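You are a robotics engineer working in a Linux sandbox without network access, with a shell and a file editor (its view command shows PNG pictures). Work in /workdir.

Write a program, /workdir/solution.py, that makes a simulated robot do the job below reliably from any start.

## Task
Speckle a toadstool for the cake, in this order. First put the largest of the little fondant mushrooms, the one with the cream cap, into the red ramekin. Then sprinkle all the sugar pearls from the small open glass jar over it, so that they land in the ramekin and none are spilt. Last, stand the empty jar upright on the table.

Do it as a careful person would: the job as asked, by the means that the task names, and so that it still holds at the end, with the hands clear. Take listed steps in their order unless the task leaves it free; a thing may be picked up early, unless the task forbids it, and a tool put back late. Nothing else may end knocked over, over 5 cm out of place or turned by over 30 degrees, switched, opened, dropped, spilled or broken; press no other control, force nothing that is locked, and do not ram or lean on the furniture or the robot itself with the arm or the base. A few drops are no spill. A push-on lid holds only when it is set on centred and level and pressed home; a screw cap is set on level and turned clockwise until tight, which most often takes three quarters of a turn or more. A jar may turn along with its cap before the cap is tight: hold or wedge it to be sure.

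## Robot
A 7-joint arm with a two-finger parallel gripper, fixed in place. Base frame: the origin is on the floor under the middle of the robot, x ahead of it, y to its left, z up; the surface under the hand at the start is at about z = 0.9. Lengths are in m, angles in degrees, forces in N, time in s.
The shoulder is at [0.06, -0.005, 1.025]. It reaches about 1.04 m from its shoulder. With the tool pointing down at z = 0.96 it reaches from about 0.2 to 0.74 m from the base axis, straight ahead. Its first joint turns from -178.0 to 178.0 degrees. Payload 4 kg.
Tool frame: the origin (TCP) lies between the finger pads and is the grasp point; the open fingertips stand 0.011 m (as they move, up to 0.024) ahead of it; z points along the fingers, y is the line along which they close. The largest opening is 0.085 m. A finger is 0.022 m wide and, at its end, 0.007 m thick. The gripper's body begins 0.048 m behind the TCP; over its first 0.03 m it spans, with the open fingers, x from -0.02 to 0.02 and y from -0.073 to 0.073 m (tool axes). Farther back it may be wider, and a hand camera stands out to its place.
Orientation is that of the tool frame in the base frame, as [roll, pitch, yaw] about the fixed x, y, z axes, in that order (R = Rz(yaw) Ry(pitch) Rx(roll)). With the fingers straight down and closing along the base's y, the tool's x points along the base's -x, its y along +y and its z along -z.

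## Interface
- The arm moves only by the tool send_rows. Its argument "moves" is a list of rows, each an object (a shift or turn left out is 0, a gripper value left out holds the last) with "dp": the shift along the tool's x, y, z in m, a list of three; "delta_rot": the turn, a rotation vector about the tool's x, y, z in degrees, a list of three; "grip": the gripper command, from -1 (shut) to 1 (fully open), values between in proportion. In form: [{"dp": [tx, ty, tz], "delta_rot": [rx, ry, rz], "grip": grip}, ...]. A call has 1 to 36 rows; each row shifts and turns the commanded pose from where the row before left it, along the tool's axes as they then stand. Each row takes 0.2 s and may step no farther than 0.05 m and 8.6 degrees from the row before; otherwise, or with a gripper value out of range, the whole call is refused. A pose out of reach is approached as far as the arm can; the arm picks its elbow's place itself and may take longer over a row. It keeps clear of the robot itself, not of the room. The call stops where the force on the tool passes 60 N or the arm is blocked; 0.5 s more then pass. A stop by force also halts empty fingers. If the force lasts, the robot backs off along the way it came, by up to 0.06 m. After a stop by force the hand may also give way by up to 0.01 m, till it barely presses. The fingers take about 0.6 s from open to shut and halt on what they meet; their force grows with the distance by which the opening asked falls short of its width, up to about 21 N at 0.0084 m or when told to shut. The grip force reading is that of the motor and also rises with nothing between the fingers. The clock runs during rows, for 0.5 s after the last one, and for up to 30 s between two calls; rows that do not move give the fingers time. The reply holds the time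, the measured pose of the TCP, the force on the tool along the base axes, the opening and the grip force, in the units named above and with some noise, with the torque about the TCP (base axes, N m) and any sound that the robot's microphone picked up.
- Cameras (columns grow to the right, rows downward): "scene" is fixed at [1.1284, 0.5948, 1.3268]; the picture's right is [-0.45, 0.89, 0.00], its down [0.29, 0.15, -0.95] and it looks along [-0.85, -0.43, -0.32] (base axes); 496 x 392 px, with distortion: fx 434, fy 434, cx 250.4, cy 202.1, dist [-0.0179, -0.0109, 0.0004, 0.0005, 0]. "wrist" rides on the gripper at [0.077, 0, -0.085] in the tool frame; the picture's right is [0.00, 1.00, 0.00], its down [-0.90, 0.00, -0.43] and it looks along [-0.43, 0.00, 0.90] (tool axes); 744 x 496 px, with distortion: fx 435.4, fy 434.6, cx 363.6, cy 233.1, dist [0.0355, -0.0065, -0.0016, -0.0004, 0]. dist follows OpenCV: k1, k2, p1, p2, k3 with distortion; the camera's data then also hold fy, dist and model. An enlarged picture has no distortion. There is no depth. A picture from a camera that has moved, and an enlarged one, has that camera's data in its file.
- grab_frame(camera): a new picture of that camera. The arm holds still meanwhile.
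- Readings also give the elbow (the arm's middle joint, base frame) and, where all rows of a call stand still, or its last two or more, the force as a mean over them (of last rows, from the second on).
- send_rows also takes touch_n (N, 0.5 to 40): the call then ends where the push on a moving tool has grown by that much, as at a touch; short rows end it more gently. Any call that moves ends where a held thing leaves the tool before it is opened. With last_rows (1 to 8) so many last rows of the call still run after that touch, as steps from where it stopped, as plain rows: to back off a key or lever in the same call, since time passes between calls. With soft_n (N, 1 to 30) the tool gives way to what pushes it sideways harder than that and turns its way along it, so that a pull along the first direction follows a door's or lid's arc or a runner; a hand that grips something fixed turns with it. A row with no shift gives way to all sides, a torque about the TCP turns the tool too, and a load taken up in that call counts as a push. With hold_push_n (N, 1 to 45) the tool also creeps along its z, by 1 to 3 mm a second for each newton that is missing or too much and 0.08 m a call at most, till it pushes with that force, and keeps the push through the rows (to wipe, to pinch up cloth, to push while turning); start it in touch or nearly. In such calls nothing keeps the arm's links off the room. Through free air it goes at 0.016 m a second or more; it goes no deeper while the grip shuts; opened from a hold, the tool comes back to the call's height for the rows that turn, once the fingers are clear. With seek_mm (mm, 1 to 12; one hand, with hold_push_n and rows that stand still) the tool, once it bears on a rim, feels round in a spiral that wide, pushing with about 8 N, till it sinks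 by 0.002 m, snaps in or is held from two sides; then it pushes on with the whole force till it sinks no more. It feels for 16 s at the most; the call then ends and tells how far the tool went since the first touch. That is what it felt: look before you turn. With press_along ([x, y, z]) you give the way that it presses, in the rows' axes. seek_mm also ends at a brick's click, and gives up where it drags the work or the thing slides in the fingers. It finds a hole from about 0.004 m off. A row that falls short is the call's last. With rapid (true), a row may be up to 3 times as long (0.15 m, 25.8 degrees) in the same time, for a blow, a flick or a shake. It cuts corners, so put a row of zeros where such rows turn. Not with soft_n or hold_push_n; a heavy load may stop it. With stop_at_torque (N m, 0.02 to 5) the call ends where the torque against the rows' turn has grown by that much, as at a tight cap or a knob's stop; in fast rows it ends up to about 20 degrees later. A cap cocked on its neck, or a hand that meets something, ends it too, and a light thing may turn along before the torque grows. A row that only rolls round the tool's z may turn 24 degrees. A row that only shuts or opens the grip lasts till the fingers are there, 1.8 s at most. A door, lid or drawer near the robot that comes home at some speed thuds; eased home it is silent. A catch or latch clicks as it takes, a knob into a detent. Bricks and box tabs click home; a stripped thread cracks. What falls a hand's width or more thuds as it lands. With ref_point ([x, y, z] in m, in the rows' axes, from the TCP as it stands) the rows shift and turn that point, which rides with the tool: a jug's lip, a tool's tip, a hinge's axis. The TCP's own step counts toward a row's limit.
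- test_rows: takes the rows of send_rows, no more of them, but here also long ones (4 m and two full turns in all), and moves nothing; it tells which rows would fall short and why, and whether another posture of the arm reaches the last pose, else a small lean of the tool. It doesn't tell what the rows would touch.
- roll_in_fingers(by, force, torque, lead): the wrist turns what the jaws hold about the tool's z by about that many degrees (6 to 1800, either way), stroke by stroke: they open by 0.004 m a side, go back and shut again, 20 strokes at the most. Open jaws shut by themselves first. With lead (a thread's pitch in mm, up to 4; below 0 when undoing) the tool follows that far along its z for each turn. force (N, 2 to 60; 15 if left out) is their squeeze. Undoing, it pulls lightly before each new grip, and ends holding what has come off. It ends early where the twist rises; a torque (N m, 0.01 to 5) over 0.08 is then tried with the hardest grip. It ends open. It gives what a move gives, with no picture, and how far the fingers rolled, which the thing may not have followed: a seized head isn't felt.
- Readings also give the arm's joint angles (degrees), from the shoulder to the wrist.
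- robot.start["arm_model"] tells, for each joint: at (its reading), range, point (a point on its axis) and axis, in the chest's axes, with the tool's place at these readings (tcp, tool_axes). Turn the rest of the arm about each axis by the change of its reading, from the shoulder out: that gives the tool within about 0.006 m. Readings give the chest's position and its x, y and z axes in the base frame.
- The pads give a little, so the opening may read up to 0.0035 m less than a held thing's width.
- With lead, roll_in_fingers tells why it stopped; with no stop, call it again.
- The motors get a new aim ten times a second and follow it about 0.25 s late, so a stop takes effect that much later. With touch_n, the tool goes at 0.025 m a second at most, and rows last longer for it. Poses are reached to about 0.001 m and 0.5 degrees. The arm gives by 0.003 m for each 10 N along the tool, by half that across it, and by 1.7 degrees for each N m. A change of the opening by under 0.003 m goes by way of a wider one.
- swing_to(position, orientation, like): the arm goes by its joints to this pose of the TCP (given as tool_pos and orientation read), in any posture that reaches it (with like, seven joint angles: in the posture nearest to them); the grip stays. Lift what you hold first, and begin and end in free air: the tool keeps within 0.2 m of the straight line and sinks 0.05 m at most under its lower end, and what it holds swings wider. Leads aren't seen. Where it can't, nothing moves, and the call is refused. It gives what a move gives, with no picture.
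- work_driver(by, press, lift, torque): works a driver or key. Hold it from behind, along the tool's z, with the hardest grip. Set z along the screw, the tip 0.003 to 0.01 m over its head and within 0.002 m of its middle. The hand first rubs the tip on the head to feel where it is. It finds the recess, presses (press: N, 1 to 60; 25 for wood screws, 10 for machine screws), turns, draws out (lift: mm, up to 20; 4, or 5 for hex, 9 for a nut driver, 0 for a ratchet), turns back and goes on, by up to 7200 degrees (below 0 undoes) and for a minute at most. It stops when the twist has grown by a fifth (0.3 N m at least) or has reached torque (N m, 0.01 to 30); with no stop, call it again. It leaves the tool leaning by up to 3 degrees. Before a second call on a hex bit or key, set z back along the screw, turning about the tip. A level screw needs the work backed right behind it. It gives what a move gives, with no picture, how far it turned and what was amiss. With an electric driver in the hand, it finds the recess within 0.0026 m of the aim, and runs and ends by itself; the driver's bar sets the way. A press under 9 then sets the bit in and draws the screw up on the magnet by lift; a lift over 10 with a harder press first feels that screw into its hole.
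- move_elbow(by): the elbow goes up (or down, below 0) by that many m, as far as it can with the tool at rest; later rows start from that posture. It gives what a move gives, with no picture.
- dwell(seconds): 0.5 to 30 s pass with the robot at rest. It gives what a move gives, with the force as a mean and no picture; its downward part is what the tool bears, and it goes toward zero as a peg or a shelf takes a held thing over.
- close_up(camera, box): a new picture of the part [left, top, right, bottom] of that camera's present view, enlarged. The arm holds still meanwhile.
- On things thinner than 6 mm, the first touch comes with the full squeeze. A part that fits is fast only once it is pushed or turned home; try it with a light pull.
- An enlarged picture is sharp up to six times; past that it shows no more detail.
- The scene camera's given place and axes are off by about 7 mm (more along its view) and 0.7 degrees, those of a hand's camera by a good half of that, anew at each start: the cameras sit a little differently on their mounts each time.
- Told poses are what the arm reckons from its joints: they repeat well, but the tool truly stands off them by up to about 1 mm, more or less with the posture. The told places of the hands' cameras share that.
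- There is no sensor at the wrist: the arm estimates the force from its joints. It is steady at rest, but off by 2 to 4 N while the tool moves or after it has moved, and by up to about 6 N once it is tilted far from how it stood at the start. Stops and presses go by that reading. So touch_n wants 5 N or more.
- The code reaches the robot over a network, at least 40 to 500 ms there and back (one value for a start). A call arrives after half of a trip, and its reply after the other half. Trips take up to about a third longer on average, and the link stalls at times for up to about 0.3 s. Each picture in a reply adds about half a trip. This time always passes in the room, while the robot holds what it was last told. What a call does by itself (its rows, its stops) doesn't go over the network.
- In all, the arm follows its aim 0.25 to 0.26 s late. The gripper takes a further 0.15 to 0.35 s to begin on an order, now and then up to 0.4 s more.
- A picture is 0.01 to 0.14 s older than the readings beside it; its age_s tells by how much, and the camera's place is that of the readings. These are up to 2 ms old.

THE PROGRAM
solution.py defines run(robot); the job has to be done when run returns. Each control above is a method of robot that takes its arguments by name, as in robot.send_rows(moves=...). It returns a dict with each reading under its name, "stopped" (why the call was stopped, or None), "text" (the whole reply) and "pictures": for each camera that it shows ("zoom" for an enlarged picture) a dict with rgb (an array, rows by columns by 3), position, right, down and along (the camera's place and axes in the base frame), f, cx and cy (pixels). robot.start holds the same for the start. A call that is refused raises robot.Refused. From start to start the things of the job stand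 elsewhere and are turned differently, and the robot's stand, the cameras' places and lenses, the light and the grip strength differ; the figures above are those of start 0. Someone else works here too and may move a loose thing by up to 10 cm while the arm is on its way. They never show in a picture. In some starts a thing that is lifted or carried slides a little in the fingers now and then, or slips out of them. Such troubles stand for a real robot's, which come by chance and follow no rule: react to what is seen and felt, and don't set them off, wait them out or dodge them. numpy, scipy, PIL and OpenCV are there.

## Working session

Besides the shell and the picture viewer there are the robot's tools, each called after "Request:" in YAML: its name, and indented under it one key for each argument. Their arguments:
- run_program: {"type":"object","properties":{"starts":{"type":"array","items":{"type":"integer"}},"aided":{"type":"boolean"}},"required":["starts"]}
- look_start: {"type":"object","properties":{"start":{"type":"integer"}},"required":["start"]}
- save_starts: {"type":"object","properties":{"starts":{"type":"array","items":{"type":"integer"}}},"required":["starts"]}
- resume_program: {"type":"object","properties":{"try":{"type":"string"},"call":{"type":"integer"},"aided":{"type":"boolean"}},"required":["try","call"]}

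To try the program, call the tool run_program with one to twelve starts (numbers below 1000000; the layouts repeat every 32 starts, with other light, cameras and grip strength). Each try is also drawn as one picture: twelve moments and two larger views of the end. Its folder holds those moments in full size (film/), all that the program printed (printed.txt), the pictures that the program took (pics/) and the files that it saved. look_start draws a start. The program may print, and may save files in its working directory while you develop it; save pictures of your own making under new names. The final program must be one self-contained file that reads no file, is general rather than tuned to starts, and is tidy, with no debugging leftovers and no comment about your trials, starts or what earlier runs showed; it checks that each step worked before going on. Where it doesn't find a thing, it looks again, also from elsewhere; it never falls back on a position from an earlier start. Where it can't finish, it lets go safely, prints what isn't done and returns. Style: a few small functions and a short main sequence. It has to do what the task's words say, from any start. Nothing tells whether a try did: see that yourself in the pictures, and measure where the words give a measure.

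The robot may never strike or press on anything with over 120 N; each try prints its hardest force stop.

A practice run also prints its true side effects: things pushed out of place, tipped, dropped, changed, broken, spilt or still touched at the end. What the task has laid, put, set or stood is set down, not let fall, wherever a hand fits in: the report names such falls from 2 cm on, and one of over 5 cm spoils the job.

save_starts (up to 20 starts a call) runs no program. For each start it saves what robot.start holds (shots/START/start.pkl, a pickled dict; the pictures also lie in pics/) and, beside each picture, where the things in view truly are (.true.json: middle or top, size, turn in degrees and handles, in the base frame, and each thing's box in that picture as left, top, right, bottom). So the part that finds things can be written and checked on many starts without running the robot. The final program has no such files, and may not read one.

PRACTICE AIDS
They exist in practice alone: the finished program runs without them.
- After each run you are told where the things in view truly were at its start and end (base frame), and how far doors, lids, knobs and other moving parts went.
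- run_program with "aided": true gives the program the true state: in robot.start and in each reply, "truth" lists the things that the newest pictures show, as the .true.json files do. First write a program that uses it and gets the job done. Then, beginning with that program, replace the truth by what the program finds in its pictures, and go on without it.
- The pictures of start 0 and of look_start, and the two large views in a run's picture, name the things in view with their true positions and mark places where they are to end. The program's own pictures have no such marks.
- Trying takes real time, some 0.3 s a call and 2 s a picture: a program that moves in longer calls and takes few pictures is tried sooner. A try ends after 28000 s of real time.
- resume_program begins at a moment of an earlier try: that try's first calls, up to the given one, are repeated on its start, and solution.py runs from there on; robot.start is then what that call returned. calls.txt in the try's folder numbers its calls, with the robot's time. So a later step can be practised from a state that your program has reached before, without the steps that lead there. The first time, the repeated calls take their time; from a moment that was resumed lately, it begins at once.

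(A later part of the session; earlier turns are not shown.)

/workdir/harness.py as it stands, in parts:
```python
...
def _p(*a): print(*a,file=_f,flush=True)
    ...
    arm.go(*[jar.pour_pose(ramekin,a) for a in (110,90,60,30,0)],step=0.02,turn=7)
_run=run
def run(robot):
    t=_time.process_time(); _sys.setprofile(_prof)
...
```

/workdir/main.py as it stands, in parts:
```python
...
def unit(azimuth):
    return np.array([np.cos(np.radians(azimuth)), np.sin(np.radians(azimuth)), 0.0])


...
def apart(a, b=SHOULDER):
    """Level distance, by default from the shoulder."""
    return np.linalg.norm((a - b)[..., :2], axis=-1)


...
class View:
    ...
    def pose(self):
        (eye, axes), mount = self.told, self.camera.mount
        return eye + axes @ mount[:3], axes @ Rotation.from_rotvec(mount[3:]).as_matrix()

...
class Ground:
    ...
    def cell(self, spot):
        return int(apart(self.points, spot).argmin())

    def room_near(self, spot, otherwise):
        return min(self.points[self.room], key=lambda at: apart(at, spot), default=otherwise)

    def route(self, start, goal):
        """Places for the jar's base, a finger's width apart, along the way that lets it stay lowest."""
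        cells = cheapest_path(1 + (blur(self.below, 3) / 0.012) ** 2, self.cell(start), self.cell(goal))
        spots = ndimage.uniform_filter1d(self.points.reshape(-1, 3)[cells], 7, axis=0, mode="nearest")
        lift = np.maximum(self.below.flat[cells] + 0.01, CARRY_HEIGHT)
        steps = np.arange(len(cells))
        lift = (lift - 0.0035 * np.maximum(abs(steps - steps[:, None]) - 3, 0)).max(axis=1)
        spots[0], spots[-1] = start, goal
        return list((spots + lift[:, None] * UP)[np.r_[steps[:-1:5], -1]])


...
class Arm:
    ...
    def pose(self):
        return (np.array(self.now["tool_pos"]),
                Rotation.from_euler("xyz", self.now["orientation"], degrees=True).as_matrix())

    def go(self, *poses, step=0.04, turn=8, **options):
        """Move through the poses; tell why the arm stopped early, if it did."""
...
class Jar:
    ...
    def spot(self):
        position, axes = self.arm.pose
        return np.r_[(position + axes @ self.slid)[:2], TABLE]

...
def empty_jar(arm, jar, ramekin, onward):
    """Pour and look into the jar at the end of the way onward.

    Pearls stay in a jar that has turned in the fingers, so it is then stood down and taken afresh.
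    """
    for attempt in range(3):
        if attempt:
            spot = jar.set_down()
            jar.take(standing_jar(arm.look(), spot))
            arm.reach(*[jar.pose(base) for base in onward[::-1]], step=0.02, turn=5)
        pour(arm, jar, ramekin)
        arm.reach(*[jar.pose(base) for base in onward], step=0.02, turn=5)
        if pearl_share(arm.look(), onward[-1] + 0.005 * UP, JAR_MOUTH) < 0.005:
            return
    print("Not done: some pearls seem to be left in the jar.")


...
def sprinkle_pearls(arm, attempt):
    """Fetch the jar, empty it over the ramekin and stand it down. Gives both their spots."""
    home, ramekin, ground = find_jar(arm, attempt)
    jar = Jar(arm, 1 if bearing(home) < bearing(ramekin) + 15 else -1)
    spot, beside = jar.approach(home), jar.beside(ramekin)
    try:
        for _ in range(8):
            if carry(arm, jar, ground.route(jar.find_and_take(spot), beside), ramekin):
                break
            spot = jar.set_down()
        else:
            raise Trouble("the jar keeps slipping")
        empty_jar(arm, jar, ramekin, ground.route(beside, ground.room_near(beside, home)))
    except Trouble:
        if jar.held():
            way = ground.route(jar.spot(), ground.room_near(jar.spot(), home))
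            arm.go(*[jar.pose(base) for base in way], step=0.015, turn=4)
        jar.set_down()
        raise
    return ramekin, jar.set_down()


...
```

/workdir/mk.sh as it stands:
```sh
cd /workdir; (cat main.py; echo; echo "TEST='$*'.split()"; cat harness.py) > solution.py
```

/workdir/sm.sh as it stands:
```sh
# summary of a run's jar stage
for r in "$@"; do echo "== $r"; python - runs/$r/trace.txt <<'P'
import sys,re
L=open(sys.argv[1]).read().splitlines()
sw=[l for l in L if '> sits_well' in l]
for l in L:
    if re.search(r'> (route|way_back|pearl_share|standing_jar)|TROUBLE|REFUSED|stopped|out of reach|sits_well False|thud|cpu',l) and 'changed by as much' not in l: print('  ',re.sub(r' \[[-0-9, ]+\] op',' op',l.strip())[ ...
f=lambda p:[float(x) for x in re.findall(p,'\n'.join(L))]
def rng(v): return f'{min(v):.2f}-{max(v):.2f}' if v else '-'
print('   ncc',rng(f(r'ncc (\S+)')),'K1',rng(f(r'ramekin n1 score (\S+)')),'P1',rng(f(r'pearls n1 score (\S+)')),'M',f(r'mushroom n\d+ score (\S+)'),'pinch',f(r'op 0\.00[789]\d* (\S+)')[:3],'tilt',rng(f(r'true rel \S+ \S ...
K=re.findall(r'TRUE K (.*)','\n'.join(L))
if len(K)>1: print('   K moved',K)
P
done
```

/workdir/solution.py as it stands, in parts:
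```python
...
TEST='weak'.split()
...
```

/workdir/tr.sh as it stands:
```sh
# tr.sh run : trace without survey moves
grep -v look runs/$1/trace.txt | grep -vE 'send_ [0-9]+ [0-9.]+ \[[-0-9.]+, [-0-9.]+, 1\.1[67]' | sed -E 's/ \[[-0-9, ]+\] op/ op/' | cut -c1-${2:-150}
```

Request:
run_program:
  starts: [24,3,22,28]
  aided: true

```text
start 24: the program ran to its end; ended at 241 s after 157 calls; force stops 0; side effects: none; picture: runs/026_start24/film.png
truly, at the start (base frame, m): fondant mushroom middle [0.471, -0.009, 0.913], turned -150.0 degrees; ramekin middle [0.472, 0.275, 0.923], turned 167.0 degrees; open jar of sugar pearls middle [0.295, -0.023, 0.942], turned 125.0 degrees; work table top [0.474, 0.361, 0.9], turned 135.0 degrees; chocolatey teaspoon middle [0.36, 0.079, 0.924], turned 119.0 degrees; ganache lump middle [0.312, 0.089, 0.921], turned -173.0 degrees; fine paintbrush middle [0.455, -0.057, 0.904], turned -170.0 degrees; paint plate middle [0.306, 0.159, 0.91], turned 135.0 degrees; fondant mushroom middle [0.525, 0.012, 0.908], turned -39.0 degrees; fondant mushroom middle [0.509, -0.021, 0.907], turned 155.0 degrees; white chocolate button middle [0.521, 0.035, 0.904], turned 135.0 degrees; blue plunger middle [0.571, -0.028, 0.931], slid to -0.0 (shut 0.0, open 0.005); white chocolate button middle [0.536, 0.032, 0.904], turned 135.0 degrees; white chocolate button middle [0.546, 0.061, 0.904], turned 135.0 degrees; white chocolate button middle [0.553, 0.03, 0.904], turned 135.0 degrees; white chocolate button middle [0.564, -0.001, 0.904], turned 135.0 degrees
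truly, at the end (base frame, m): fondant mushroom middle [0.476, 0.271, 0.921], turned -142.0 degrees; ramekin middle [0.472, 0.275, 0.923], turned 167.0 degrees; open jar of sugar pearls middle [0.569, 0.2, 0.942], turned 121.0 degrees; work table top [0.474, 0.361, 0.9], turned 135.0 degrees; paint plate middle [0.306, 0.159, 0.91], turned 135.0 degrees; chocolatey teaspoon middle [0.36, 0.079, 0.924], turned 119.0 degrees; ganache lump middle [0.312, 0.089, 0.921], turned -173.0 degrees; unpainted meringue drop middle [0.309, 0.363, 0.909], turned 144.0 degrees; unpainted meringue mushroom cap middle [0.262, 0.334, 0.91], turned 137.0 degrees; unpainted meringue drop middle [0.205, 0.269, 0.909], turned 146.0 degrees; unpainted meringue drop middle [0.347, 0.397, 0.909], turned 144.0 degrees; meringue stem middle [0.276, 0.381, 0.908], turned 137.0 degrees; wide paintbrush middle [0.178, 0.247, 0.909], turned 63.0 degrees; unpainted meringue mushroom cap middle [0.303, 0.414, 0.911], turned 139.0 degrees; unpainted meringue mushroom cap middle [0.344, 0.438, 0.91], turned 133.0 degrees; white chocolate button middle [0.546, 0.061, 0.904], turned 135.0 degrees
truly, parts that move: blue plunger slides from 0 (shut) to 5 (open) mm: -0 at the start, -0 to -0 on the way, -0 at the end; phone side button slides from 0 (shut) to 1 (open) mm: -0 at the start, -0 to -0 on the way, -0 at the end

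start 3: the program ran to its end; ended at 302 s after 159 calls; force stops 0; side effects: none; picture: runs/026_start3/film.png
truly, at the start (base frame, m): fondant mushroom middle [0.506, 0.027, 0.913], turned -150.0 degrees; ramekin middle [0.697, 0.389, 0.923], turned -40.0 degrees; open jar of sugar pearls middle [0.269, 0.033, 0.942], turned -151.0 degrees; work table top [0.509, 0.396, 0.9], turned 135.0 degrees; wide paintbrush middle [0.214, 0.283, 0.909], turned 63.0 degrees; unpainted meringue drop middle [0.241, 0.305, 0.909], turned 146.0 degrees; unpainted meringue drop middle [0.224, 0.263, 0.91], turned 131.0 degrees; unpainted meringue drop middle [0.19, 0.304, 0.912], turned 143.0 degrees; unpainted meringue drop middle [0.222, 0.348, 0.909], turned 147.0 degrees; meringue stem middle [0.206, 0.356, 0.906], turned 139.0 degrees; unpainted meringue mushroom cap middle [0.297, 0.37, 0.91], turned 137.0 degrees; pink painted meringue drop middle [0.146, 0.304, 0.912], turned 131.0 degrees; unpainted meringue drop middle [0.153, 0.333, 0.91], turned 137.0 degrees; meringue stem middle [0.138, 0.276, 0.909], turned 141.0 degrees; unpainted meringue drop middle [0.243, 0.394, 0.908], turned 129.0 degrees; unpainted meringue drop middle [0.209, 0.404, 0.912], turned 123.0 degrees
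truly, at the end (base frame, m): fondant mushroom middle [0.7, 0.384, 0.921], turned -144.0 degrees; ramekin middle [0.697, 0.388, 0.923], turned -40.0 degrees; open jar of sugar pearls middle [0.65, 0.274, 0.942], turned -176.0 degrees; work table top [0.509, 0.396, 0.9], turned 135.0 degrees; cling film scrap middle [0.638, 0.132, 0.903], its own corners [[0.68, 0.147, 0.906], [0.603, 0.161, 0.901], [0.598, 0.114, 0.907], [0.671, 0.101, 0.907]], 92% lying open; white chocolate button middle [0.581, 0.096, 0.904], turned 135.0 degrees; unpainted meringue drop middle [0.383, 0.433, 0.909], turned 144.0 degrees; unpainted meringue mushroom cap middle [0.38, 0.473, 0.91], turned 133.0 degrees; white chocolate button middle [0.556, 0.071, 0.904], turned 135.0 degrees; white chocolate button middle [0.588, 0.066, 0.904], turned 135.0 degrees; white chocolate button middle [0.571, 0.068, 0.904], turned 135.0 degrees; unpainted meringue drop middle [0.344, 0.399, 0.909], turned 144.0 degrees; white chocolate button middle [0.602, 0.055, 0.904], turned 135.0 degrees; fondant mushroom middle [0.56, 0.047, 0.908], turned -39.0 degrees; chocolatey teaspoon middle [0.395, 0.115, 0.924], turned 119.0 degrees; unpainted meringue mushroom cap middle [0.338, 0.449, 0.911], turned 139.0 degrees
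truly, parts that move: phone side button slides from 0 (shut) to 1 (open) mm: -0 at the start, -0 to -0 on the way, -0 at the end; blue plunger slides from 0 (shut) to 5 (open) mm: -0 at the start, -0 to -0 on the way, -0 at the end

start 22: the program ran to its end; ended at 229 s after 155 calls; force stops 0; side effects: none; picture: runs/026_start22/film.png
truly, at the start (base frame, m): fondant mushroom middle [0.506, 0.098, 0.913], turned -150.0 degrees; ramekin middle [0.669, 0.424, 0.923], turned -8.0 degrees; open jar of sugar pearls middle [0.27, 0.089, 0.942], turned -53.0 degrees; work table top [0.509, 0.467, 0.9], turned 135.0 degrees; ganache lump middle [0.347, 0.196, 0.921], turned -173.0 degrees; chocolatey teaspoon middle [0.395, 0.185, 0.924], turned 119.0 degrees; paint plate middle [0.341, 0.265, 0.91], turned 135.0 degrees; fine paintbrush middle [0.49, 0.049, 0.904], turned -170.0 degrees; white chocolate chunk middle [0.181, 0.179, 0.906], turned 147.0 degrees; fondant mushroom middle [0.545, 0.085, 0.907], turned 155.0 degrees; fondant mushroom middle [0.56, 0.118, 0.908], turned -39.0 degrees; white chocolate button middle [0.556, 0.141, 0.904], turned 135.0 degrees; phone side button middle [0.466, -0.067, 0.905], slid to -0.0 (shut 0.0, open 0.001); white chocolate button middle [0.571, 0.138, 0.904], turned 135.0 degrees; blue plunger middle [0.607, 0.078, 0.931], slid to -0.0 (shut 0.0, open 0.005); white chocolate button middle [0.581, 0.167, 0.904], turned 135.0 degrees
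truly, at the end (base frame, m): fondant mushroom middle [0.674, 0.418, 0.921], turned -138.0 degrees; ramekin middle [0.669, 0.423, 0.923], turned -7.0 degrees; open jar of sugar pearls middle [0.618, 0.31, 0.942], turned -87.0 degrees; work table top [0.509, 0.467, 0.9], turned 135.0 degrees; cling film scrap middle [0.638, 0.202, 0.903], its own corners [[0.68, 0.218, 0.906], [0.603, 0.232, 0.901], [0.598, 0.185, 0.907], [0.671, 0.172, 0.907]], 92% lying open; white chocolate button middle [0.581, 0.167, 0.904], turned 135.0 degrees; white chocolate button middle [0.556, 0.141, 0.904], turned 135.0 degrees; white chocolate button middle [0.571, 0.138, 0.904], turned 135.0 degrees; white chocolate button middle [0.588, 0.137, 0.904], turned 135.0 degrees; white chocolate button middle [0.602, 0.126, 0.904], turned 135.0 degrees; fondant mushroom middle [0.56, 0.118, 0.908], turned -39.0 degrees; chocolatey teaspoon middle [0.395, 0.185, 0.924], turned 119.0 degrees; unpainted meringue drop middle [0.383, 0.504, 0.909], turned 144.0 degrees; paint plate middle [0.341, 0.265, 0.91], turned 135.0 degrees; white chocolate button middle [0.599, 0.105, 0.904], turned 135.0 degrees; unpainted meringue drop middle [0.344, 0.469, 0.909], turned 144.0 degrees
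truly, parts that move: phone side button slides from 0 (shut) to 1 (open) mm: -0 at the start, -0 to -0 on the way, -0 at the end; blue plunger slides from 0 (shut) to 5 (open) mm: -0 at the start, -0 to -0 on the way, -0 at the end

start 28: the program ran to its end; ended at 249 s after 167 calls; force stops 0; side effects: none; picture: runs/026_start28/film.png
truly, at the start (base frame, m): fondant mushroom middle [0.511, 0.273, 0.913], turned 75.0 degrees; ramekin middle [0.691, -0.146, 0.923], turned 152.0 degrees; open jar of sugar pearls middle [0.703, 0.438, 0.942], turned -91.0 degrees; work table top [0.77, 0.01, 0.9], turned 0.0 degrees; silicone leaf mould middle [0.332, 0.115, 0.908]; blue plunger middle [0.426, 0.216, 0.931], slid to -0.0 (shut 0.0, open 0.005); baking paper sheet middle [0.382, 0.12, 0.9], its own corners [[0.219, -0.07, 0.9], [0.545, -0.07, 0.904], [0.545, 0.31, 0.9], [0.219, 0.31, 0.9]], 100% lying open; grey fondant lump middle [0.271, 0.034, 0.914], turned 0.0 degrees; flower plunger mould middle [0.426, 0.216, 0.913], turned 0.0 degrees; fondant acorn middle [0.331, 0.229, 0.906], turned 0.0 degrees; cling film scrap middle [0.492, 0.106, 0.903], its own corners [[0.473, 0.065, 0.906], [0.537, 0.109, 0.901], [0.507, 0.146, 0.907], [0.447, 0.104, 0.907]], 92% lying open; white chocolate button middle [0.463, 0.185, 0.904], turned 0.0 degrees; white chocolate button middle [0.451, 0.202, 0.904], turned 0.0 degrees; white chocolate button middle [0.481, 0.188, 0.904], turned 0.0 degrees; fondant mushroom middle [0.399, 0.263, 0.91], turned -156.0 degrees; white chocolate button middle [0.507, 0.171, 0.904], turned 0.0 degrees
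truly, at the end (base frame, m): fondant mushroom middle [0.688, -0.147, 0.921], turned -9.0 degrees; ramekin middle [0.691, -0.146, 0.923], turned 152.0 degrees; open jar of sugar pearls middle [0.758, -0.041, 0.942], turned -137.0 degrees; work table top [0.77, 0.01, 0.9], turned 0.0 degrees; cling film scrap middle [0.492, 0.106, 0.903], its own corners [[0.473, 0.065, 0.906], [0.537, 0.109, 0.901], [0.507, 0.146, 0.907], [0.447, 0.104, 0.907]], 92% lying open; white chocolate button middle [0.507, 0.171, 0.904], turned 0.0 degrees; baking paper sheet middle [0.382, 0.12, 0.9], its own corners [[0.219, -0.07, 0.9], [0.545, -0.07, 0.904], [0.545, 0.31, 0.9], [0.219, 0.31, 0.9]], 100% lying open; white chocolate button middle [0.481, 0.188, 0.904], turned 0.0 degrees; white chocolate button middle [0.463, 0.185, 0.904], turned 0.0 degrees; white chocolate button middle [0.494, 0.198, 0.904], turned 0.0 degrees; white chocolate button middle [0.507, 0.207, 0.904], turned 0.0 degrees; grey fondant lump middle [0.271, 0.034, 0.914], turned 0.0 degrees; silicone leaf mould middle [0.332, 0.115, 0.908]; white chocolate button middle [0.451, 0.202, 0.904], turned 0.0 degrees; fondant mushroom middle [0.487, 0.221, 0.908], turned -174.0 degrees; unpainted meringue drop middle [0.885, 0.073, 0.909], turned 9.0 degrees
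truly, parts that move: blue plunger slides from 0 (shut) to 5 (open) mm: -0 at the start, -0 to -0 on the way, -0 at the end; phone side button slides from 0 (shut) to 1 (open) mm: -0 at the start, -0 to -0 on the way, -0 at the end
```

```bash
cd /workdir && sh mk.sh; sh sm.sh $(ls runs | grep ^026_) | grep -v route; for s in 3 22; do sh tr.sh 026_start$s 120 | grep -B4 -A1 'TRUE K' | tail -n 6; done; grep -E "send_ 3[0-9]" runs/026_*/trace.txt | cut -c6-150 | tail -n 12
```

```text
== 026_start22
   > pearl_share 0.4047
   > standing_jar [0.622 0.307 0.9  ] 0.51
   > pearl_share 0.0000
   > standing_jar [0.622 0.309 0.9  ] 0.53
   > pearl_share 0.3950
   cpu 20.036397045999998
   ncc 0.94-0.99 K1 0.43-0.54 P1 0.84-0.85 M [0.65, 0.86, 0.48] pinch [3.7, 3.4, 3.6] tilt 0.00-0.00 rel -1.00--0.00
   K moved ['[0.669, 0.424, 0.923] -8.0 0', '[0.669, 0.423, 0.923] -6.0 0']
== 026_start24
   > pearl_share 0.4808
   > standing_jar [0.571 0.2   0.9  ] 0.53
   > pearl_share 0.0000
   > standing_jar [0.571 0.198 0.9  ] 0.52
   > pearl_share 0.4644
   cpu ..997580508
   ncc 0.86-1.00 K1 0.38-0.57 P1 0.86-0.88 M [0.7, 0.89, 0.49] pinch [12.3, 2.1, 1.6] tilt 0.00-1.00 rel 0.00-1.00
== 026_start28
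   > pearl_share 0.2718
   > standing_jar [ 0.757 -0.041  0.9  ] 0.56
   > pearl_share 0.0000
   > standing_jar [ 0.756 -0.041  0.9  ] 0.58
   > pearl_share 0.5265
   cpu 23.212903767999997
   ncc 0.93-0.97 K1 0.35-0.39 P1 0.84-0.85 M [0.7, 0.84, 0.55] pinch [2.5, 3.7, 3.1] tilt 0.00-0.00 rel 0.00-1.00
== 026_start3
   > pearl_share 0.1855
   > standing_jar [0.65  0.275 0.9  ] 0.58
   > pearl_share 0.0000
   > standing_jar [0.65  0.274 0.9  ] 0.56
   > pearl_share 0.4805
   cpu 21.107224953
   ncc 0.94-1.00 K1 0.35-0.59 P1 0.85-0.85 M [0.69, 0.88, 0.47] pinch [4.9, 4.6, 4.8] tilt 0.00-1.00 rel 0.00-2.00
   K moved ['[0.697, 0.389, 0.923] -40.0 0', '[0.697, 0.388, 0.923] -40.0 0']
35 send_ 5 67.5 [0.6827, 0.376, 0.9393] op 0.0093 4.8 [-0.1, -1.4, -0.4] 
     TRUE M [0.699, 0.386, 0.93] -146.0 15
36 send_ 1 68.9 [0.6828, 0.3759, 0.939] op 0.02 0.0 [-0.3, -1.7, -0.9] 
     TRUE M [0.699, 0.385, 0.921] -145.0 8
     TRUE K [0.697, 0.388, 0.923] -40.0 0
37 send_ 5 71.6 [0.66, 0.3631, 1.0191] op 0.02 0.1 [-0.2, -1.1, -1.2] 
35 send_ 5 54.5 [0.6596, 0.4098, 0.9375] op 0.0094 3.1 [-0.3, 0.4, -0.7] 
     TRUE M [0.673, 0.42, 0.928] -142.0 16
36 send_ 1 55.6 [0.6593, 0.41, 0.9378] op 0.0202 0.0 [0.3, 1.1, -0.9] 
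     TRUE M [0.673, 0.42, 0.921] -139.0 8
     TRUE K [0.669, 0.423, 0.923] -6.0 0
37 send_ 5 57.1 [0.637, 0.3952, 1.0189] op 0.0202 0.1 [0.0, 0.0, -1.1] 
026_start22/trace.txt:143 send_ 36 203.4 [0.6949, 0.4059, 1.0176] [75, 57, 43, 77, 62, 37, 40] op 0.0569 33.8 [2.0, 0.2, -3.3] 
026_start24/trace.txt:145 send_ 36 218.3 [0.4958, 0.2534, 1.0169] [58, 40, -10, 97, 70, 89, 41] op 0.0569 23.7 [2.5, -0.3, -1.2] 
026_start28/trace.txt:155 send_ 36 224.6 [0.705, -0.1215, 1.0183] [-61, 56, -46, 81, -48, 48, -55] op 0.0569 29.0 [-1.1, 1.5, 0.3] 
026_start3/trace.txt:147 send_ 36 272.4 [0.7184, 0.3683, 1.0162] [73, 58, 46, 77, 59, 36, 42] op 0.058 37.8 [-1.3, -2.3, -4.1] 
```

View /workdir/runs/026_start22/film.png

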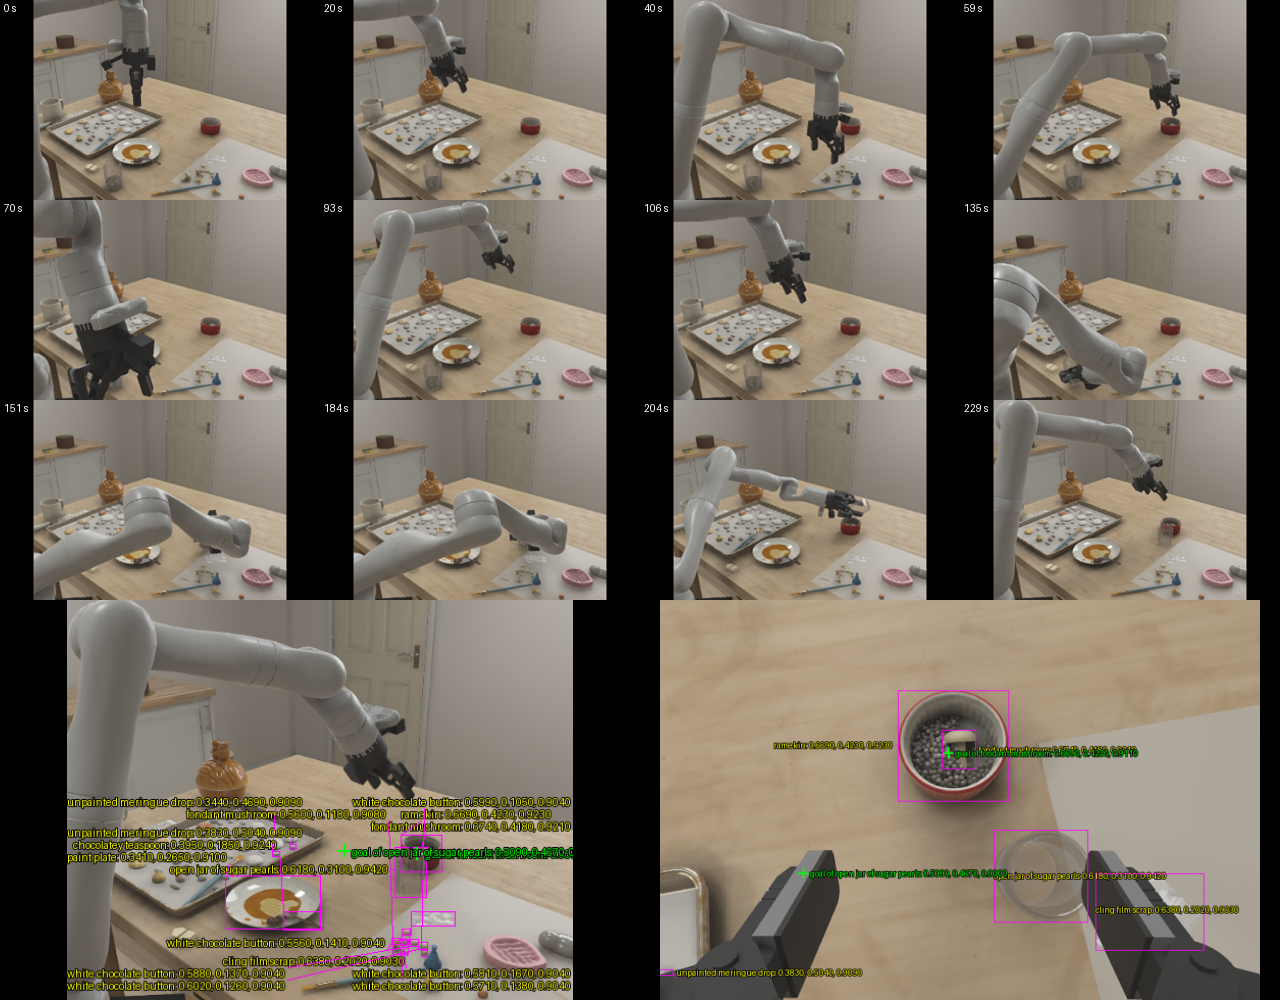

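```bash
cd /workdir && python - <<'P'
s=open('main.py').read()
s=s.replace('''    def route(self, start, goal):''','''    def retreat(self, start, home, ramekin):
        """The way home, cut short at the first free place to which the ramekin cannot have been moved."""
        way = self.route(start, home)
        free = (i for i, at in enumerate(way) if self.room.flat[self.cell(at)] and apart(at, ramekin) > 0.2)
        return way[:next(free, len(way)) + 1]

    def route(self, start, goal):''')
s=s.replace('''            way = ground.route(jar.spot(), ground.room_near(jar.spot(), home))
            arm.go(*[jar.pose(base) for base in way], step=0.015, turn=4)
''','''            arm.go(*[jar.pose(base) for base in ground.retreat(jar.spot(), home, ramekin)], step=0.015, turn=4)
''')
open('main.py','w').write(s)
h=open('harness.py').read()
h=h.replace("_run=run\n",'''_fj=find_jar
def find_jar(arm,attempt):
    home,ramekin,ground=_fj(arm,attempt)
    if 'moved' in TEST and attempt==0: ramekin=ramekin+0.05*unit(ramekin[0]*1e5); _p('TEST believes',ramekin)
    return home,ramekin,ground
_run=run
''')
open('harness.py','w').write(h)
P
sh mk.sh moved; python -c "import solution"
```

```text
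(no output)
```

Request:
run_program:
  starts: [27,30,21]
  aided: true

```text
start 27: the program ran to its end; ended at 321 s after 229 calls; force stops 0; side effects: none; picture: runs/027_start27/film.png
truly, at the start (base frame, m): fondant mushroom middle [0.506, 0.027, 0.913], turned -150.0 degrees; ramekin middle [0.614, 0.38, 0.923], turned 45.0 degrees; open jar of sugar pearls middle [0.313, -0.024, 0.942], turned -43.0 degrees; work table top [0.509, 0.396, 0.9], turned 135.0 degrees; wide paintbrush middle [0.214, 0.283, 0.909], turned 63.0 degrees; unpainted meringue drop middle [0.19, 0.304, 0.912], turned 143.0 degrees; unpainted meringue drop middle [0.241, 0.305, 0.909], turned 146.0 degrees; unpainted meringue drop middle [0.224, 0.263, 0.91], turned 131.0 degrees; unpainted meringue drop middle [0.222, 0.348, 0.909], turned 147.0 degrees; meringue stem middle [0.206, 0.356, 0.906], turned 139.0 degrees; pink painted meringue drop middle [0.146, 0.304, 0.912], turned 131.0 degrees; unpainted meringue drop middle [0.153, 0.333, 0.91], turned 137.0 degrees; meringue stem middle [0.138, 0.276, 0.909], turned 141.0 degrees; unpainted meringue drop middle [0.243, 0.394, 0.908], turned 129.0 degrees; unpainted meringue drop middle [0.209, 0.404, 0.912], turned 123.0 degrees; unpainted meringue mushroom cap middle [0.297, 0.37, 0.91], turned 137.0 degrees
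truly, at the end (base frame, m): fondant mushroom middle [0.617, 0.376, 0.921], turned -141.0 degrees; ramekin middle [0.614, 0.38, 0.923], turned 45.0 degrees; open jar of sugar pearls middle [0.729, 0.334, 0.942], turned -60.0 degrees; work table top [0.509, 0.396, 0.9], turned 135.0 degrees; unpainted meringue drop middle [0.383, 0.433, 0.909], turned 144.0 degrees; unpainted meringue mushroom cap middle [0.38, 0.473, 0.91], turned 133.0 degrees; paint plate middle [0.341, 0.194, 0.91], turned 135.0 degrees; cling film scrap middle [0.638, 0.132, 0.903], its own corners [[0.68, 0.147, 0.906], [0.603, 0.161, 0.901], [0.598, 0.114, 0.907], [0.671, 0.101, 0.907]], 92% lying open; chocolatey teaspoon middle [0.395, 0.115, 0.924], turned 119.0 degrees; unpainted meringue mushroom cap middle [0.338, 0.449, 0.911], turned 139.0 degrees; unpainted meringue mushroom cap middle [0.297, 0.37, 0.91], turned 137.0 degrees; white chocolate button middle [0.581, 0.096, 0.904], turned 135.0 degrees; white chocolate button middle [0.556, 0.071, 0.904], turned 135.0 degrees; ganache lump middle [0.347, 0.125, 0.921], turned -173.0 degrees; white chocolate button middle [0.571, 0.068, 0.904], turned 135.0 degrees; unpainted meringue drop middle [0.331, 0.493, 0.91], turned 145.0 degrees
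truly, parts that move: phone side button slides from 0 (shut) to 1 (open) mm: -0 at the start, -0 to -0 on the way, -0 at the end; blue plunger slides from 0 (shut) to 5 (open) mm: -0 at the start, -0 to -0 on the way, -0 at the end
Attempt 1: the ramekin is not to be seen

start 30: the program ran to its end; ended at 397 s after 237 calls; force stops 0; side effects: none; picture: runs/027_start30/film.png
truly, at the start (base frame, m): fondant mushroom middle [0.577, 0.027, 0.913], turned -150.0 degrees; ramekin middle [0.595, 0.337, 0.923], turned 113.0 degrees; open jar of sugar pearls middle [0.38, 0.032, 0.942], turned 127.0 degrees; work table top [0.58, 0.396, 0.9], turned 135.0 degrees; yellow painted meringue drop middle [0.171, 0.305, 0.915], turned 138.0 degrees; meringue stem middle [0.16, 0.344, 0.909], turned 129.0 degrees; yellow painted meringue mushroom cap middle [0.11, 0.378, 0.91], turned 135.0 degrees; unpainted meringue drop middle [0.195, 0.38, 0.912], turned 128.0 degrees; unpainted meringue drop middle [0.144, 0.398, 0.91], turned 144.0 degrees; unpainted meringue drop middle [0.181, 0.412, 0.914], turned 138.0 degrees; unpainted meringue drop middle [0.224, 0.333, 0.91], turned 137.0 degrees; pink painted meringue drop middle [0.217, 0.304, 0.912], turned 131.0 degrees; unpainted meringue drop middle [0.22, 0.363, 0.908], turned 130.0 degrees; meringue stem middle [0.209, 0.276, 0.909], turned 141.0 degrees; half painted meringue drop middle [0.175, 0.445, 0.914], turned 139.0 degrees; unpainted meringue drop middle [0.223, 0.412, 0.911], turned 127.0 degrees
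truly, at the end (base frame, m): fondant mushroom middle [0.6, 0.333, 0.921], turned -140.0 degrees; ramekin middle [0.595, 0.337, 0.923], turned 113.0 degrees; open jar of sugar pearls middle [0.69, 0.26, 0.942], turned 107.0 degrees; work table top [0.58, 0.396, 0.9], turned 135.0 degrees; paint plate middle [0.412, 0.194, 0.91], turned 135.0 degrees; chocolatey teaspoon middle [0.466, 0.115, 0.924], turned 119.0 degrees; unpainted meringue drop middle [0.415, 0.399, 0.909], turned 144.0 degrees; unpainted meringue drop middle [0.453, 0.433, 0.909], turned 144.0 degrees; unpainted meringue mushroom cap middle [0.368, 0.37, 0.91], turned 137.0 degrees; ganache lump middle [0.418, 0.125, 0.921], turned -173.0 degrees; meringue stem middle [0.382, 0.417, 0.908], turned 137.0 degrees; unpainted meringue mushroom cap middle [0.409, 0.449, 0.911], turned 139.0 degrees; unpainted meringue drop middle [0.311, 0.305, 0.909], turned 146.0 degrees; unpainted meringue mushroom cap middle [0.45, 0.473, 0.91], turned 133.0 degrees; unpainted meringue drop middle [0.295, 0.263, 0.91], turned 131.0 degrees; wide paintbrush middle [0.284, 0.283, 0.909], turned 63.0 degrees
truly, parts that move: phone side button slides from 0 (shut) to 1 (open) mm: -0 at the start, -0 to -0 on the way, -0 at the end; blue plunger slides from 0 (shut) to 5 (open) mm: -0 at the start, -0 to -0 on the way, -0 at the end
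Attempt 1: the ramekin is not to be seen

start 21: the program ran to its end; ended at 322 s after 231 calls; force stops 0; side effects: none; picture: runs/027_start21/film.png
truly, at the start (base frame, m): fondant mushroom middle [0.506, 0.098, 0.913], turned -150.0 degrees; ramekin middle [0.518, 0.481, 0.923], turned -111.0 degrees; open jar of sugar pearls middle [0.313, 0.034, 0.942], turned 118.0 degrees; work table top [0.509, 0.467, 0.9], turned 135.0 degrees; ganache lump middle [0.347, 0.196, 0.921], turned -173.0 degrees; chocolatey teaspoon middle [0.395, 0.185, 0.924], turned 119.0 degrees; fine paintbrush middle [0.49, 0.049, 0.904], turned -170.0 degrees; paint plate middle [0.341, 0.265, 0.91], turned 135.0 degrees; fondant mushroom middle [0.545, 0.085, 0.907], turned 155.0 degrees; fondant mushroom middle [0.56, 0.118, 0.908], turned -39.0 degrees; white chocolate chunk middle [0.181, 0.179, 0.906], turned 147.0 degrees; phone side button middle [0.466, -0.067, 0.905], slid to -0.0 (shut 0.0, open 0.001); white chocolate button middle [0.556, 0.141, 0.904], turned 135.0 degrees; blue plunger middle [0.607, 0.078, 0.931], slid to -0.0 (shut 0.0, open 0.005); white chocolate button middle [0.571, 0.138, 0.904], turned 135.0 degrees; white chocolate button middle [0.581, 0.167, 0.904], turned 135.0 degrees
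truly, at the end (base frame, m): fondant mushroom middle [0.518, 0.478, 0.921], turned -130.0 degrees; ramekin middle [0.518, 0.481, 0.923], turned -111.0 degrees; open jar of sugar pearls middle [0.627, 0.425, 0.942], turned 100.0 degrees; work table top [0.509, 0.467, 0.9], turned 135.0 degrees; unpainted meringue drop middle [0.383, 0.504, 0.909], turned 144.0 degrees; unpainted meringue mushroom cap middle [0.297, 0.44, 0.91], turned 137.0 degrees; unpainted meringue mushroom cap middle [0.38, 0.544, 0.91], turned 133.0 degrees; unpainted meringue mushroom cap middle [0.338, 0.52, 0.911], turned 139.0 degrees; meringue stem middle [0.312, 0.487, 0.908], turned 137.0 degrees; paint plate middle [0.341, 0.265, 0.91], turned 135.0 degrees; unpainted meringue drop middle [0.331, 0.564, 0.91], turned 145.0 degrees; chocolatey teaspoon middle [0.395, 0.185, 0.924], turned 119.0 degrees; unpainted meringue mushroom cap middle [0.273, 0.513, 0.91], turned 125.0 degrees; unpainted meringue drop middle [0.241, 0.375, 0.909], turned 146.0 degrees; unpainted meringue drop middle [0.308, 0.559, 0.91], turned 143.0 degrees; ganache lump middle [0.347, 0.196, 0.921], turned -173.0 degrees
truly, parts that move: phone side button slides from 0 (shut) to 1 (open) mm: -0 at the start, -0 to -0 on the way, -0 at the end; blue plunger slides from 0 (shut) to 5 (open) mm: -0 at the start, -0 to -0 on the way, -0 at the end
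Attempt 1: the ramekin is not to be seen
```

```bash
cd /workdir && sh mk.sh && sh sm.sh $(ls runs | grep ^027_) | cut -c1-200; grep -n "def retreat" main.py; wc -l main.py
```

```text
== 027_start21
   > route . . . . . . . . . . . . . . . . . . . . . . . . . . . . . . . . . . . . . . . . . . . . . . . . . . . to [0.652
   > route . . . . . . . . . . . . . . . . . . . . . . . . . . . . . . . . . . . . . . . . . . to [0.314 0.034 0.918]
   > route . . . . . . . . . . . . . . . . . to [0.605 0.439 0.918]
   > route . . . . to [0.628 0.422 0.918]
   > pearl_share 0.0001
   > standing_jar [0.631 0.424 0.9  ] 0.53
   > pearl_share 0.3765
   cpu 34.001457591000005
   ncc 0.94-0.99 K1 0.01-0.59 P1 0.85-0.86 M [0.64, 0.84, 0.47] pinch [5.1, 4.8, 4.6] tilt 0.00-0.00 rel -1.00-1.00
== 027_start27
   > route . . . . . . . . . . . . 22 22 . . . . . . . . . . . . . . . . . . . . . . . . . . . . . to [0.67  0.271 0.918]
   > route . . . . . . . . . . . . . . . . . . . 22 22 . . . . . . . . . . . . to [ 0.312 -0.024  0.918]
   > route . . . . . . . . . . . . . . . . . . . . to [0.69  0.32  0.918]
   > route . . . . . to [0.728 0.33  0.918]
   > pearl_share 0.0002
   > standing_jar [0.73 0.33 0.9 ] 0.64
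   > pearl_share 0.4843
   cpu 34.848329578
   ncc 0.96-1.00 K1 0.00-0.56 P1 0.85-0.88 M [0.73, 0.9, 0.48] pinch [2.8, 1.7, 2.6] tilt 0.00-1.00 rel 0.00-1.00
== 027_start30
   > route . . . . . . . . . . . 22 22 22 22 . . . . . . . . . . . . . . . . . . . . . to [0.649 0.226 0.918]
   > route . . . . . . . . . . 22 22 22 22 . . . . . . . . . . . to [0.381 0.033 0.918]
   > route . . . . . . . . . . . 19 22 22 22 . . . . . . . . . . . . . . . . . . . . . . . . . . to [0.669 0.277 0.918]
   > route . . . . to [0.689 0.256 0.918]
   > pearl_share 0.0042
   > standing_jar [0.691 0.26  0.9  ] 0.67
   > pearl_share 0.4753
   cpu 33.654614381
   ncc 0.90-1.00 K1 0.00-0.60 P1 0.85-0.87 M [0.73, 0.9, 0.54] pinch [3.1, 3.4, 3.7] tilt 0.00-1.00 rel -6.00-1.00
331:    def retreat(self, start, home, ramekin):
752 main.py
```

```bash
cd /workdir && sed -i 's/JAR_MOUTH) < 0.005:/JAR_MOUTH) < 0.008:/' main.py && cp main.py solution.py && python -c "import solution" && (python -m pyflakes solution.py 2>/dev/null || true); grep -nE "truth|open\(|TEST|start [0-9]|trial" solution.py; awk 'length>118' solution.py | wc -l; sed -n '/^def carry(arm/,$p' solution.py
```

```text
1
def carry(arm, jar, way, ramekin):
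    """Carry the jar in short stages and look after each. False if it slips in the fingers."""
    for stage in [way[:1]] + [way[i:i + 4] for i in range(1, len(way), 4)]:
        arm.reach(*[jar.pose(base) for base in stage], step=0.014, turn=4)
        view = arm.look()
        if not jar.sits_well(view):
            return False
        if view.sample(view.clear, ramekin + np.array(RAMEKIN.shape(None))).mean() > 0.7:
            check_ramekin(view, ramekin)
    return True


def pour(arm, jar, ramekin):
    """Tip the jar slowly with its lip low over the ramekin, and bring it upright again."""
    try:
        arm.reach(*[jar.pour_pose(ramekin, angle) for angle in (0, 30, 60)], step=0.015, turn=5)
        ramekin = check_ramekin(arm.look(), ramekin)
        arm.reach(*[jar.pour_pose(ramekin, angle) for angle in (75, 90)], step=0.01, turn=4)
        arm.go(*[jar.pour_pose(ramekin, angle) for angle in (100, 110, 120, 132)], step=0.01, turn=1.2)
        arm.robot.dwell(seconds=1.0)
    finally:
        arm.go(*[jar.pour_pose(ramekin, angle) for angle in (120, 110, 90, 60, 30, 0) if angle < jar.tilt() + 1],
               step=0.02, turn=7)


def empty_jar(arm, jar, ramekin, onward):
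    """Pour and look into the jar at the end of the way onward.

    Pearls stay in a jar that has turned in the fingers, so it is then stood down and taken afresh.
    """
    for attempt in range(3):
        if attempt:
            spot = jar.set_down()
            jar.take(standing_jar(arm.look(), spot))
            arm.reach(*[jar.pose(base) for base in onward[::-1]], step=0.02, turn=5)
        pour(arm, jar, ramekin)
        arm.reach(*[jar.pose(base) for base in onward], step=0.02, turn=5)
        if pearl_share(arm.look(), onward[-1] + 0.005 * UP, JAR_MOUTH) < 0.008:
            return
    print("Not done: some pearls seem to be left in the jar.")


def find_jar(arm, attempt):
    """The spots of jar and ramekin, and a map of the ground between them."""
    def both(views):
        ramekin, _ = locate(RAMEKIN, views, *WORK_AREA, 0.25)
        return locate(PEARLS, views, *WORK_AREA, 0.5, [ramekin])[0], ramekin

    overview = arm.survey(attempt)
    closer = arm.survey_between(*both(overview))
    spots = both(closer)
    return *spots, Ground(overview + closer, *spots)


def sprinkle_pearls(arm, attempt):
    """Fetch the jar, empty it over the ramekin and stand it down. Gives both their spots."""
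    home, ramekin, ground = find_jar(arm, attempt)
    jar = Jar(arm, 1 if bearing(home) < bearing(ramekin) + 15 else -1)
    spot, beside = jar.approach(home), jar.beside(ramekin)
    try:
        for _ in range(8):
            if carry(arm, jar, ground.route(jar.find_and_take(spot), beside), ramekin):
                break
            spot = jar.set_down()
        else:
            raise Trouble("the jar keeps slipping")
        empty_jar(arm, jar, ramekin, ground.route(beside, ground.room_near(beside, home)))
    except Trouble:
        if jar.held():
            arm.go(*[jar.pose(base) for base in ground.retreat(jar.spot(), home, ramekin)], step=0.015, turn=4)
        jar.set_down()
        raise
    return ramekin, jar.set_down()


def check_result(arm, ramekin, jar_spot):
    """Look at the jar and into the ramekin, which also takes the hand clear of both."""
    try:
        standing_jar(arm.look(), jar_spot)
    except Trouble as trouble:
        print(f"Not confirmed: {trouble}.")
    view = arm.look_from(ramekin - 0.1 * unit(bearing(ramekin)) + 0.32 * UP, 78)
    if pearl_share(view, ramekin + 0.015 * UP, 0.03) < 0.15:
        print("Not confirmed: the pearls are not seen in the ramekin.")


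def persist(arm, step, *arguments):
    """Do a step, beginning again from a new look round if it goes wrong."""
    for attempt in range(5):
        try:
            return step(arm, attempt, *arguments)
        except Trouble as trouble:
            print(f"Attempt {attempt + 1}: {trouble}")
            if arm.now["opening"] < 0.02:
                arm.grip(0.026)
            if arm.pose[0][2] < TABLE + 0.07:
                arm.back_off(0.08)
            arm.rise()
            arm.grip(0.085)
    raise Trouble


def run(robot):
    arm = Arm(robot)
    undone = "the mushroom is not in the ramekin and the pearls are not poured"
    try:
        persist(arm, put_mushroom_in, [])
        undone = "the pearls are not all poured"
        arm.grip(0.085)
        check_result(arm, *persist(arm, sprinkle_pearls))
    except Trouble:
        print(f"Not done: {undone}.")
```

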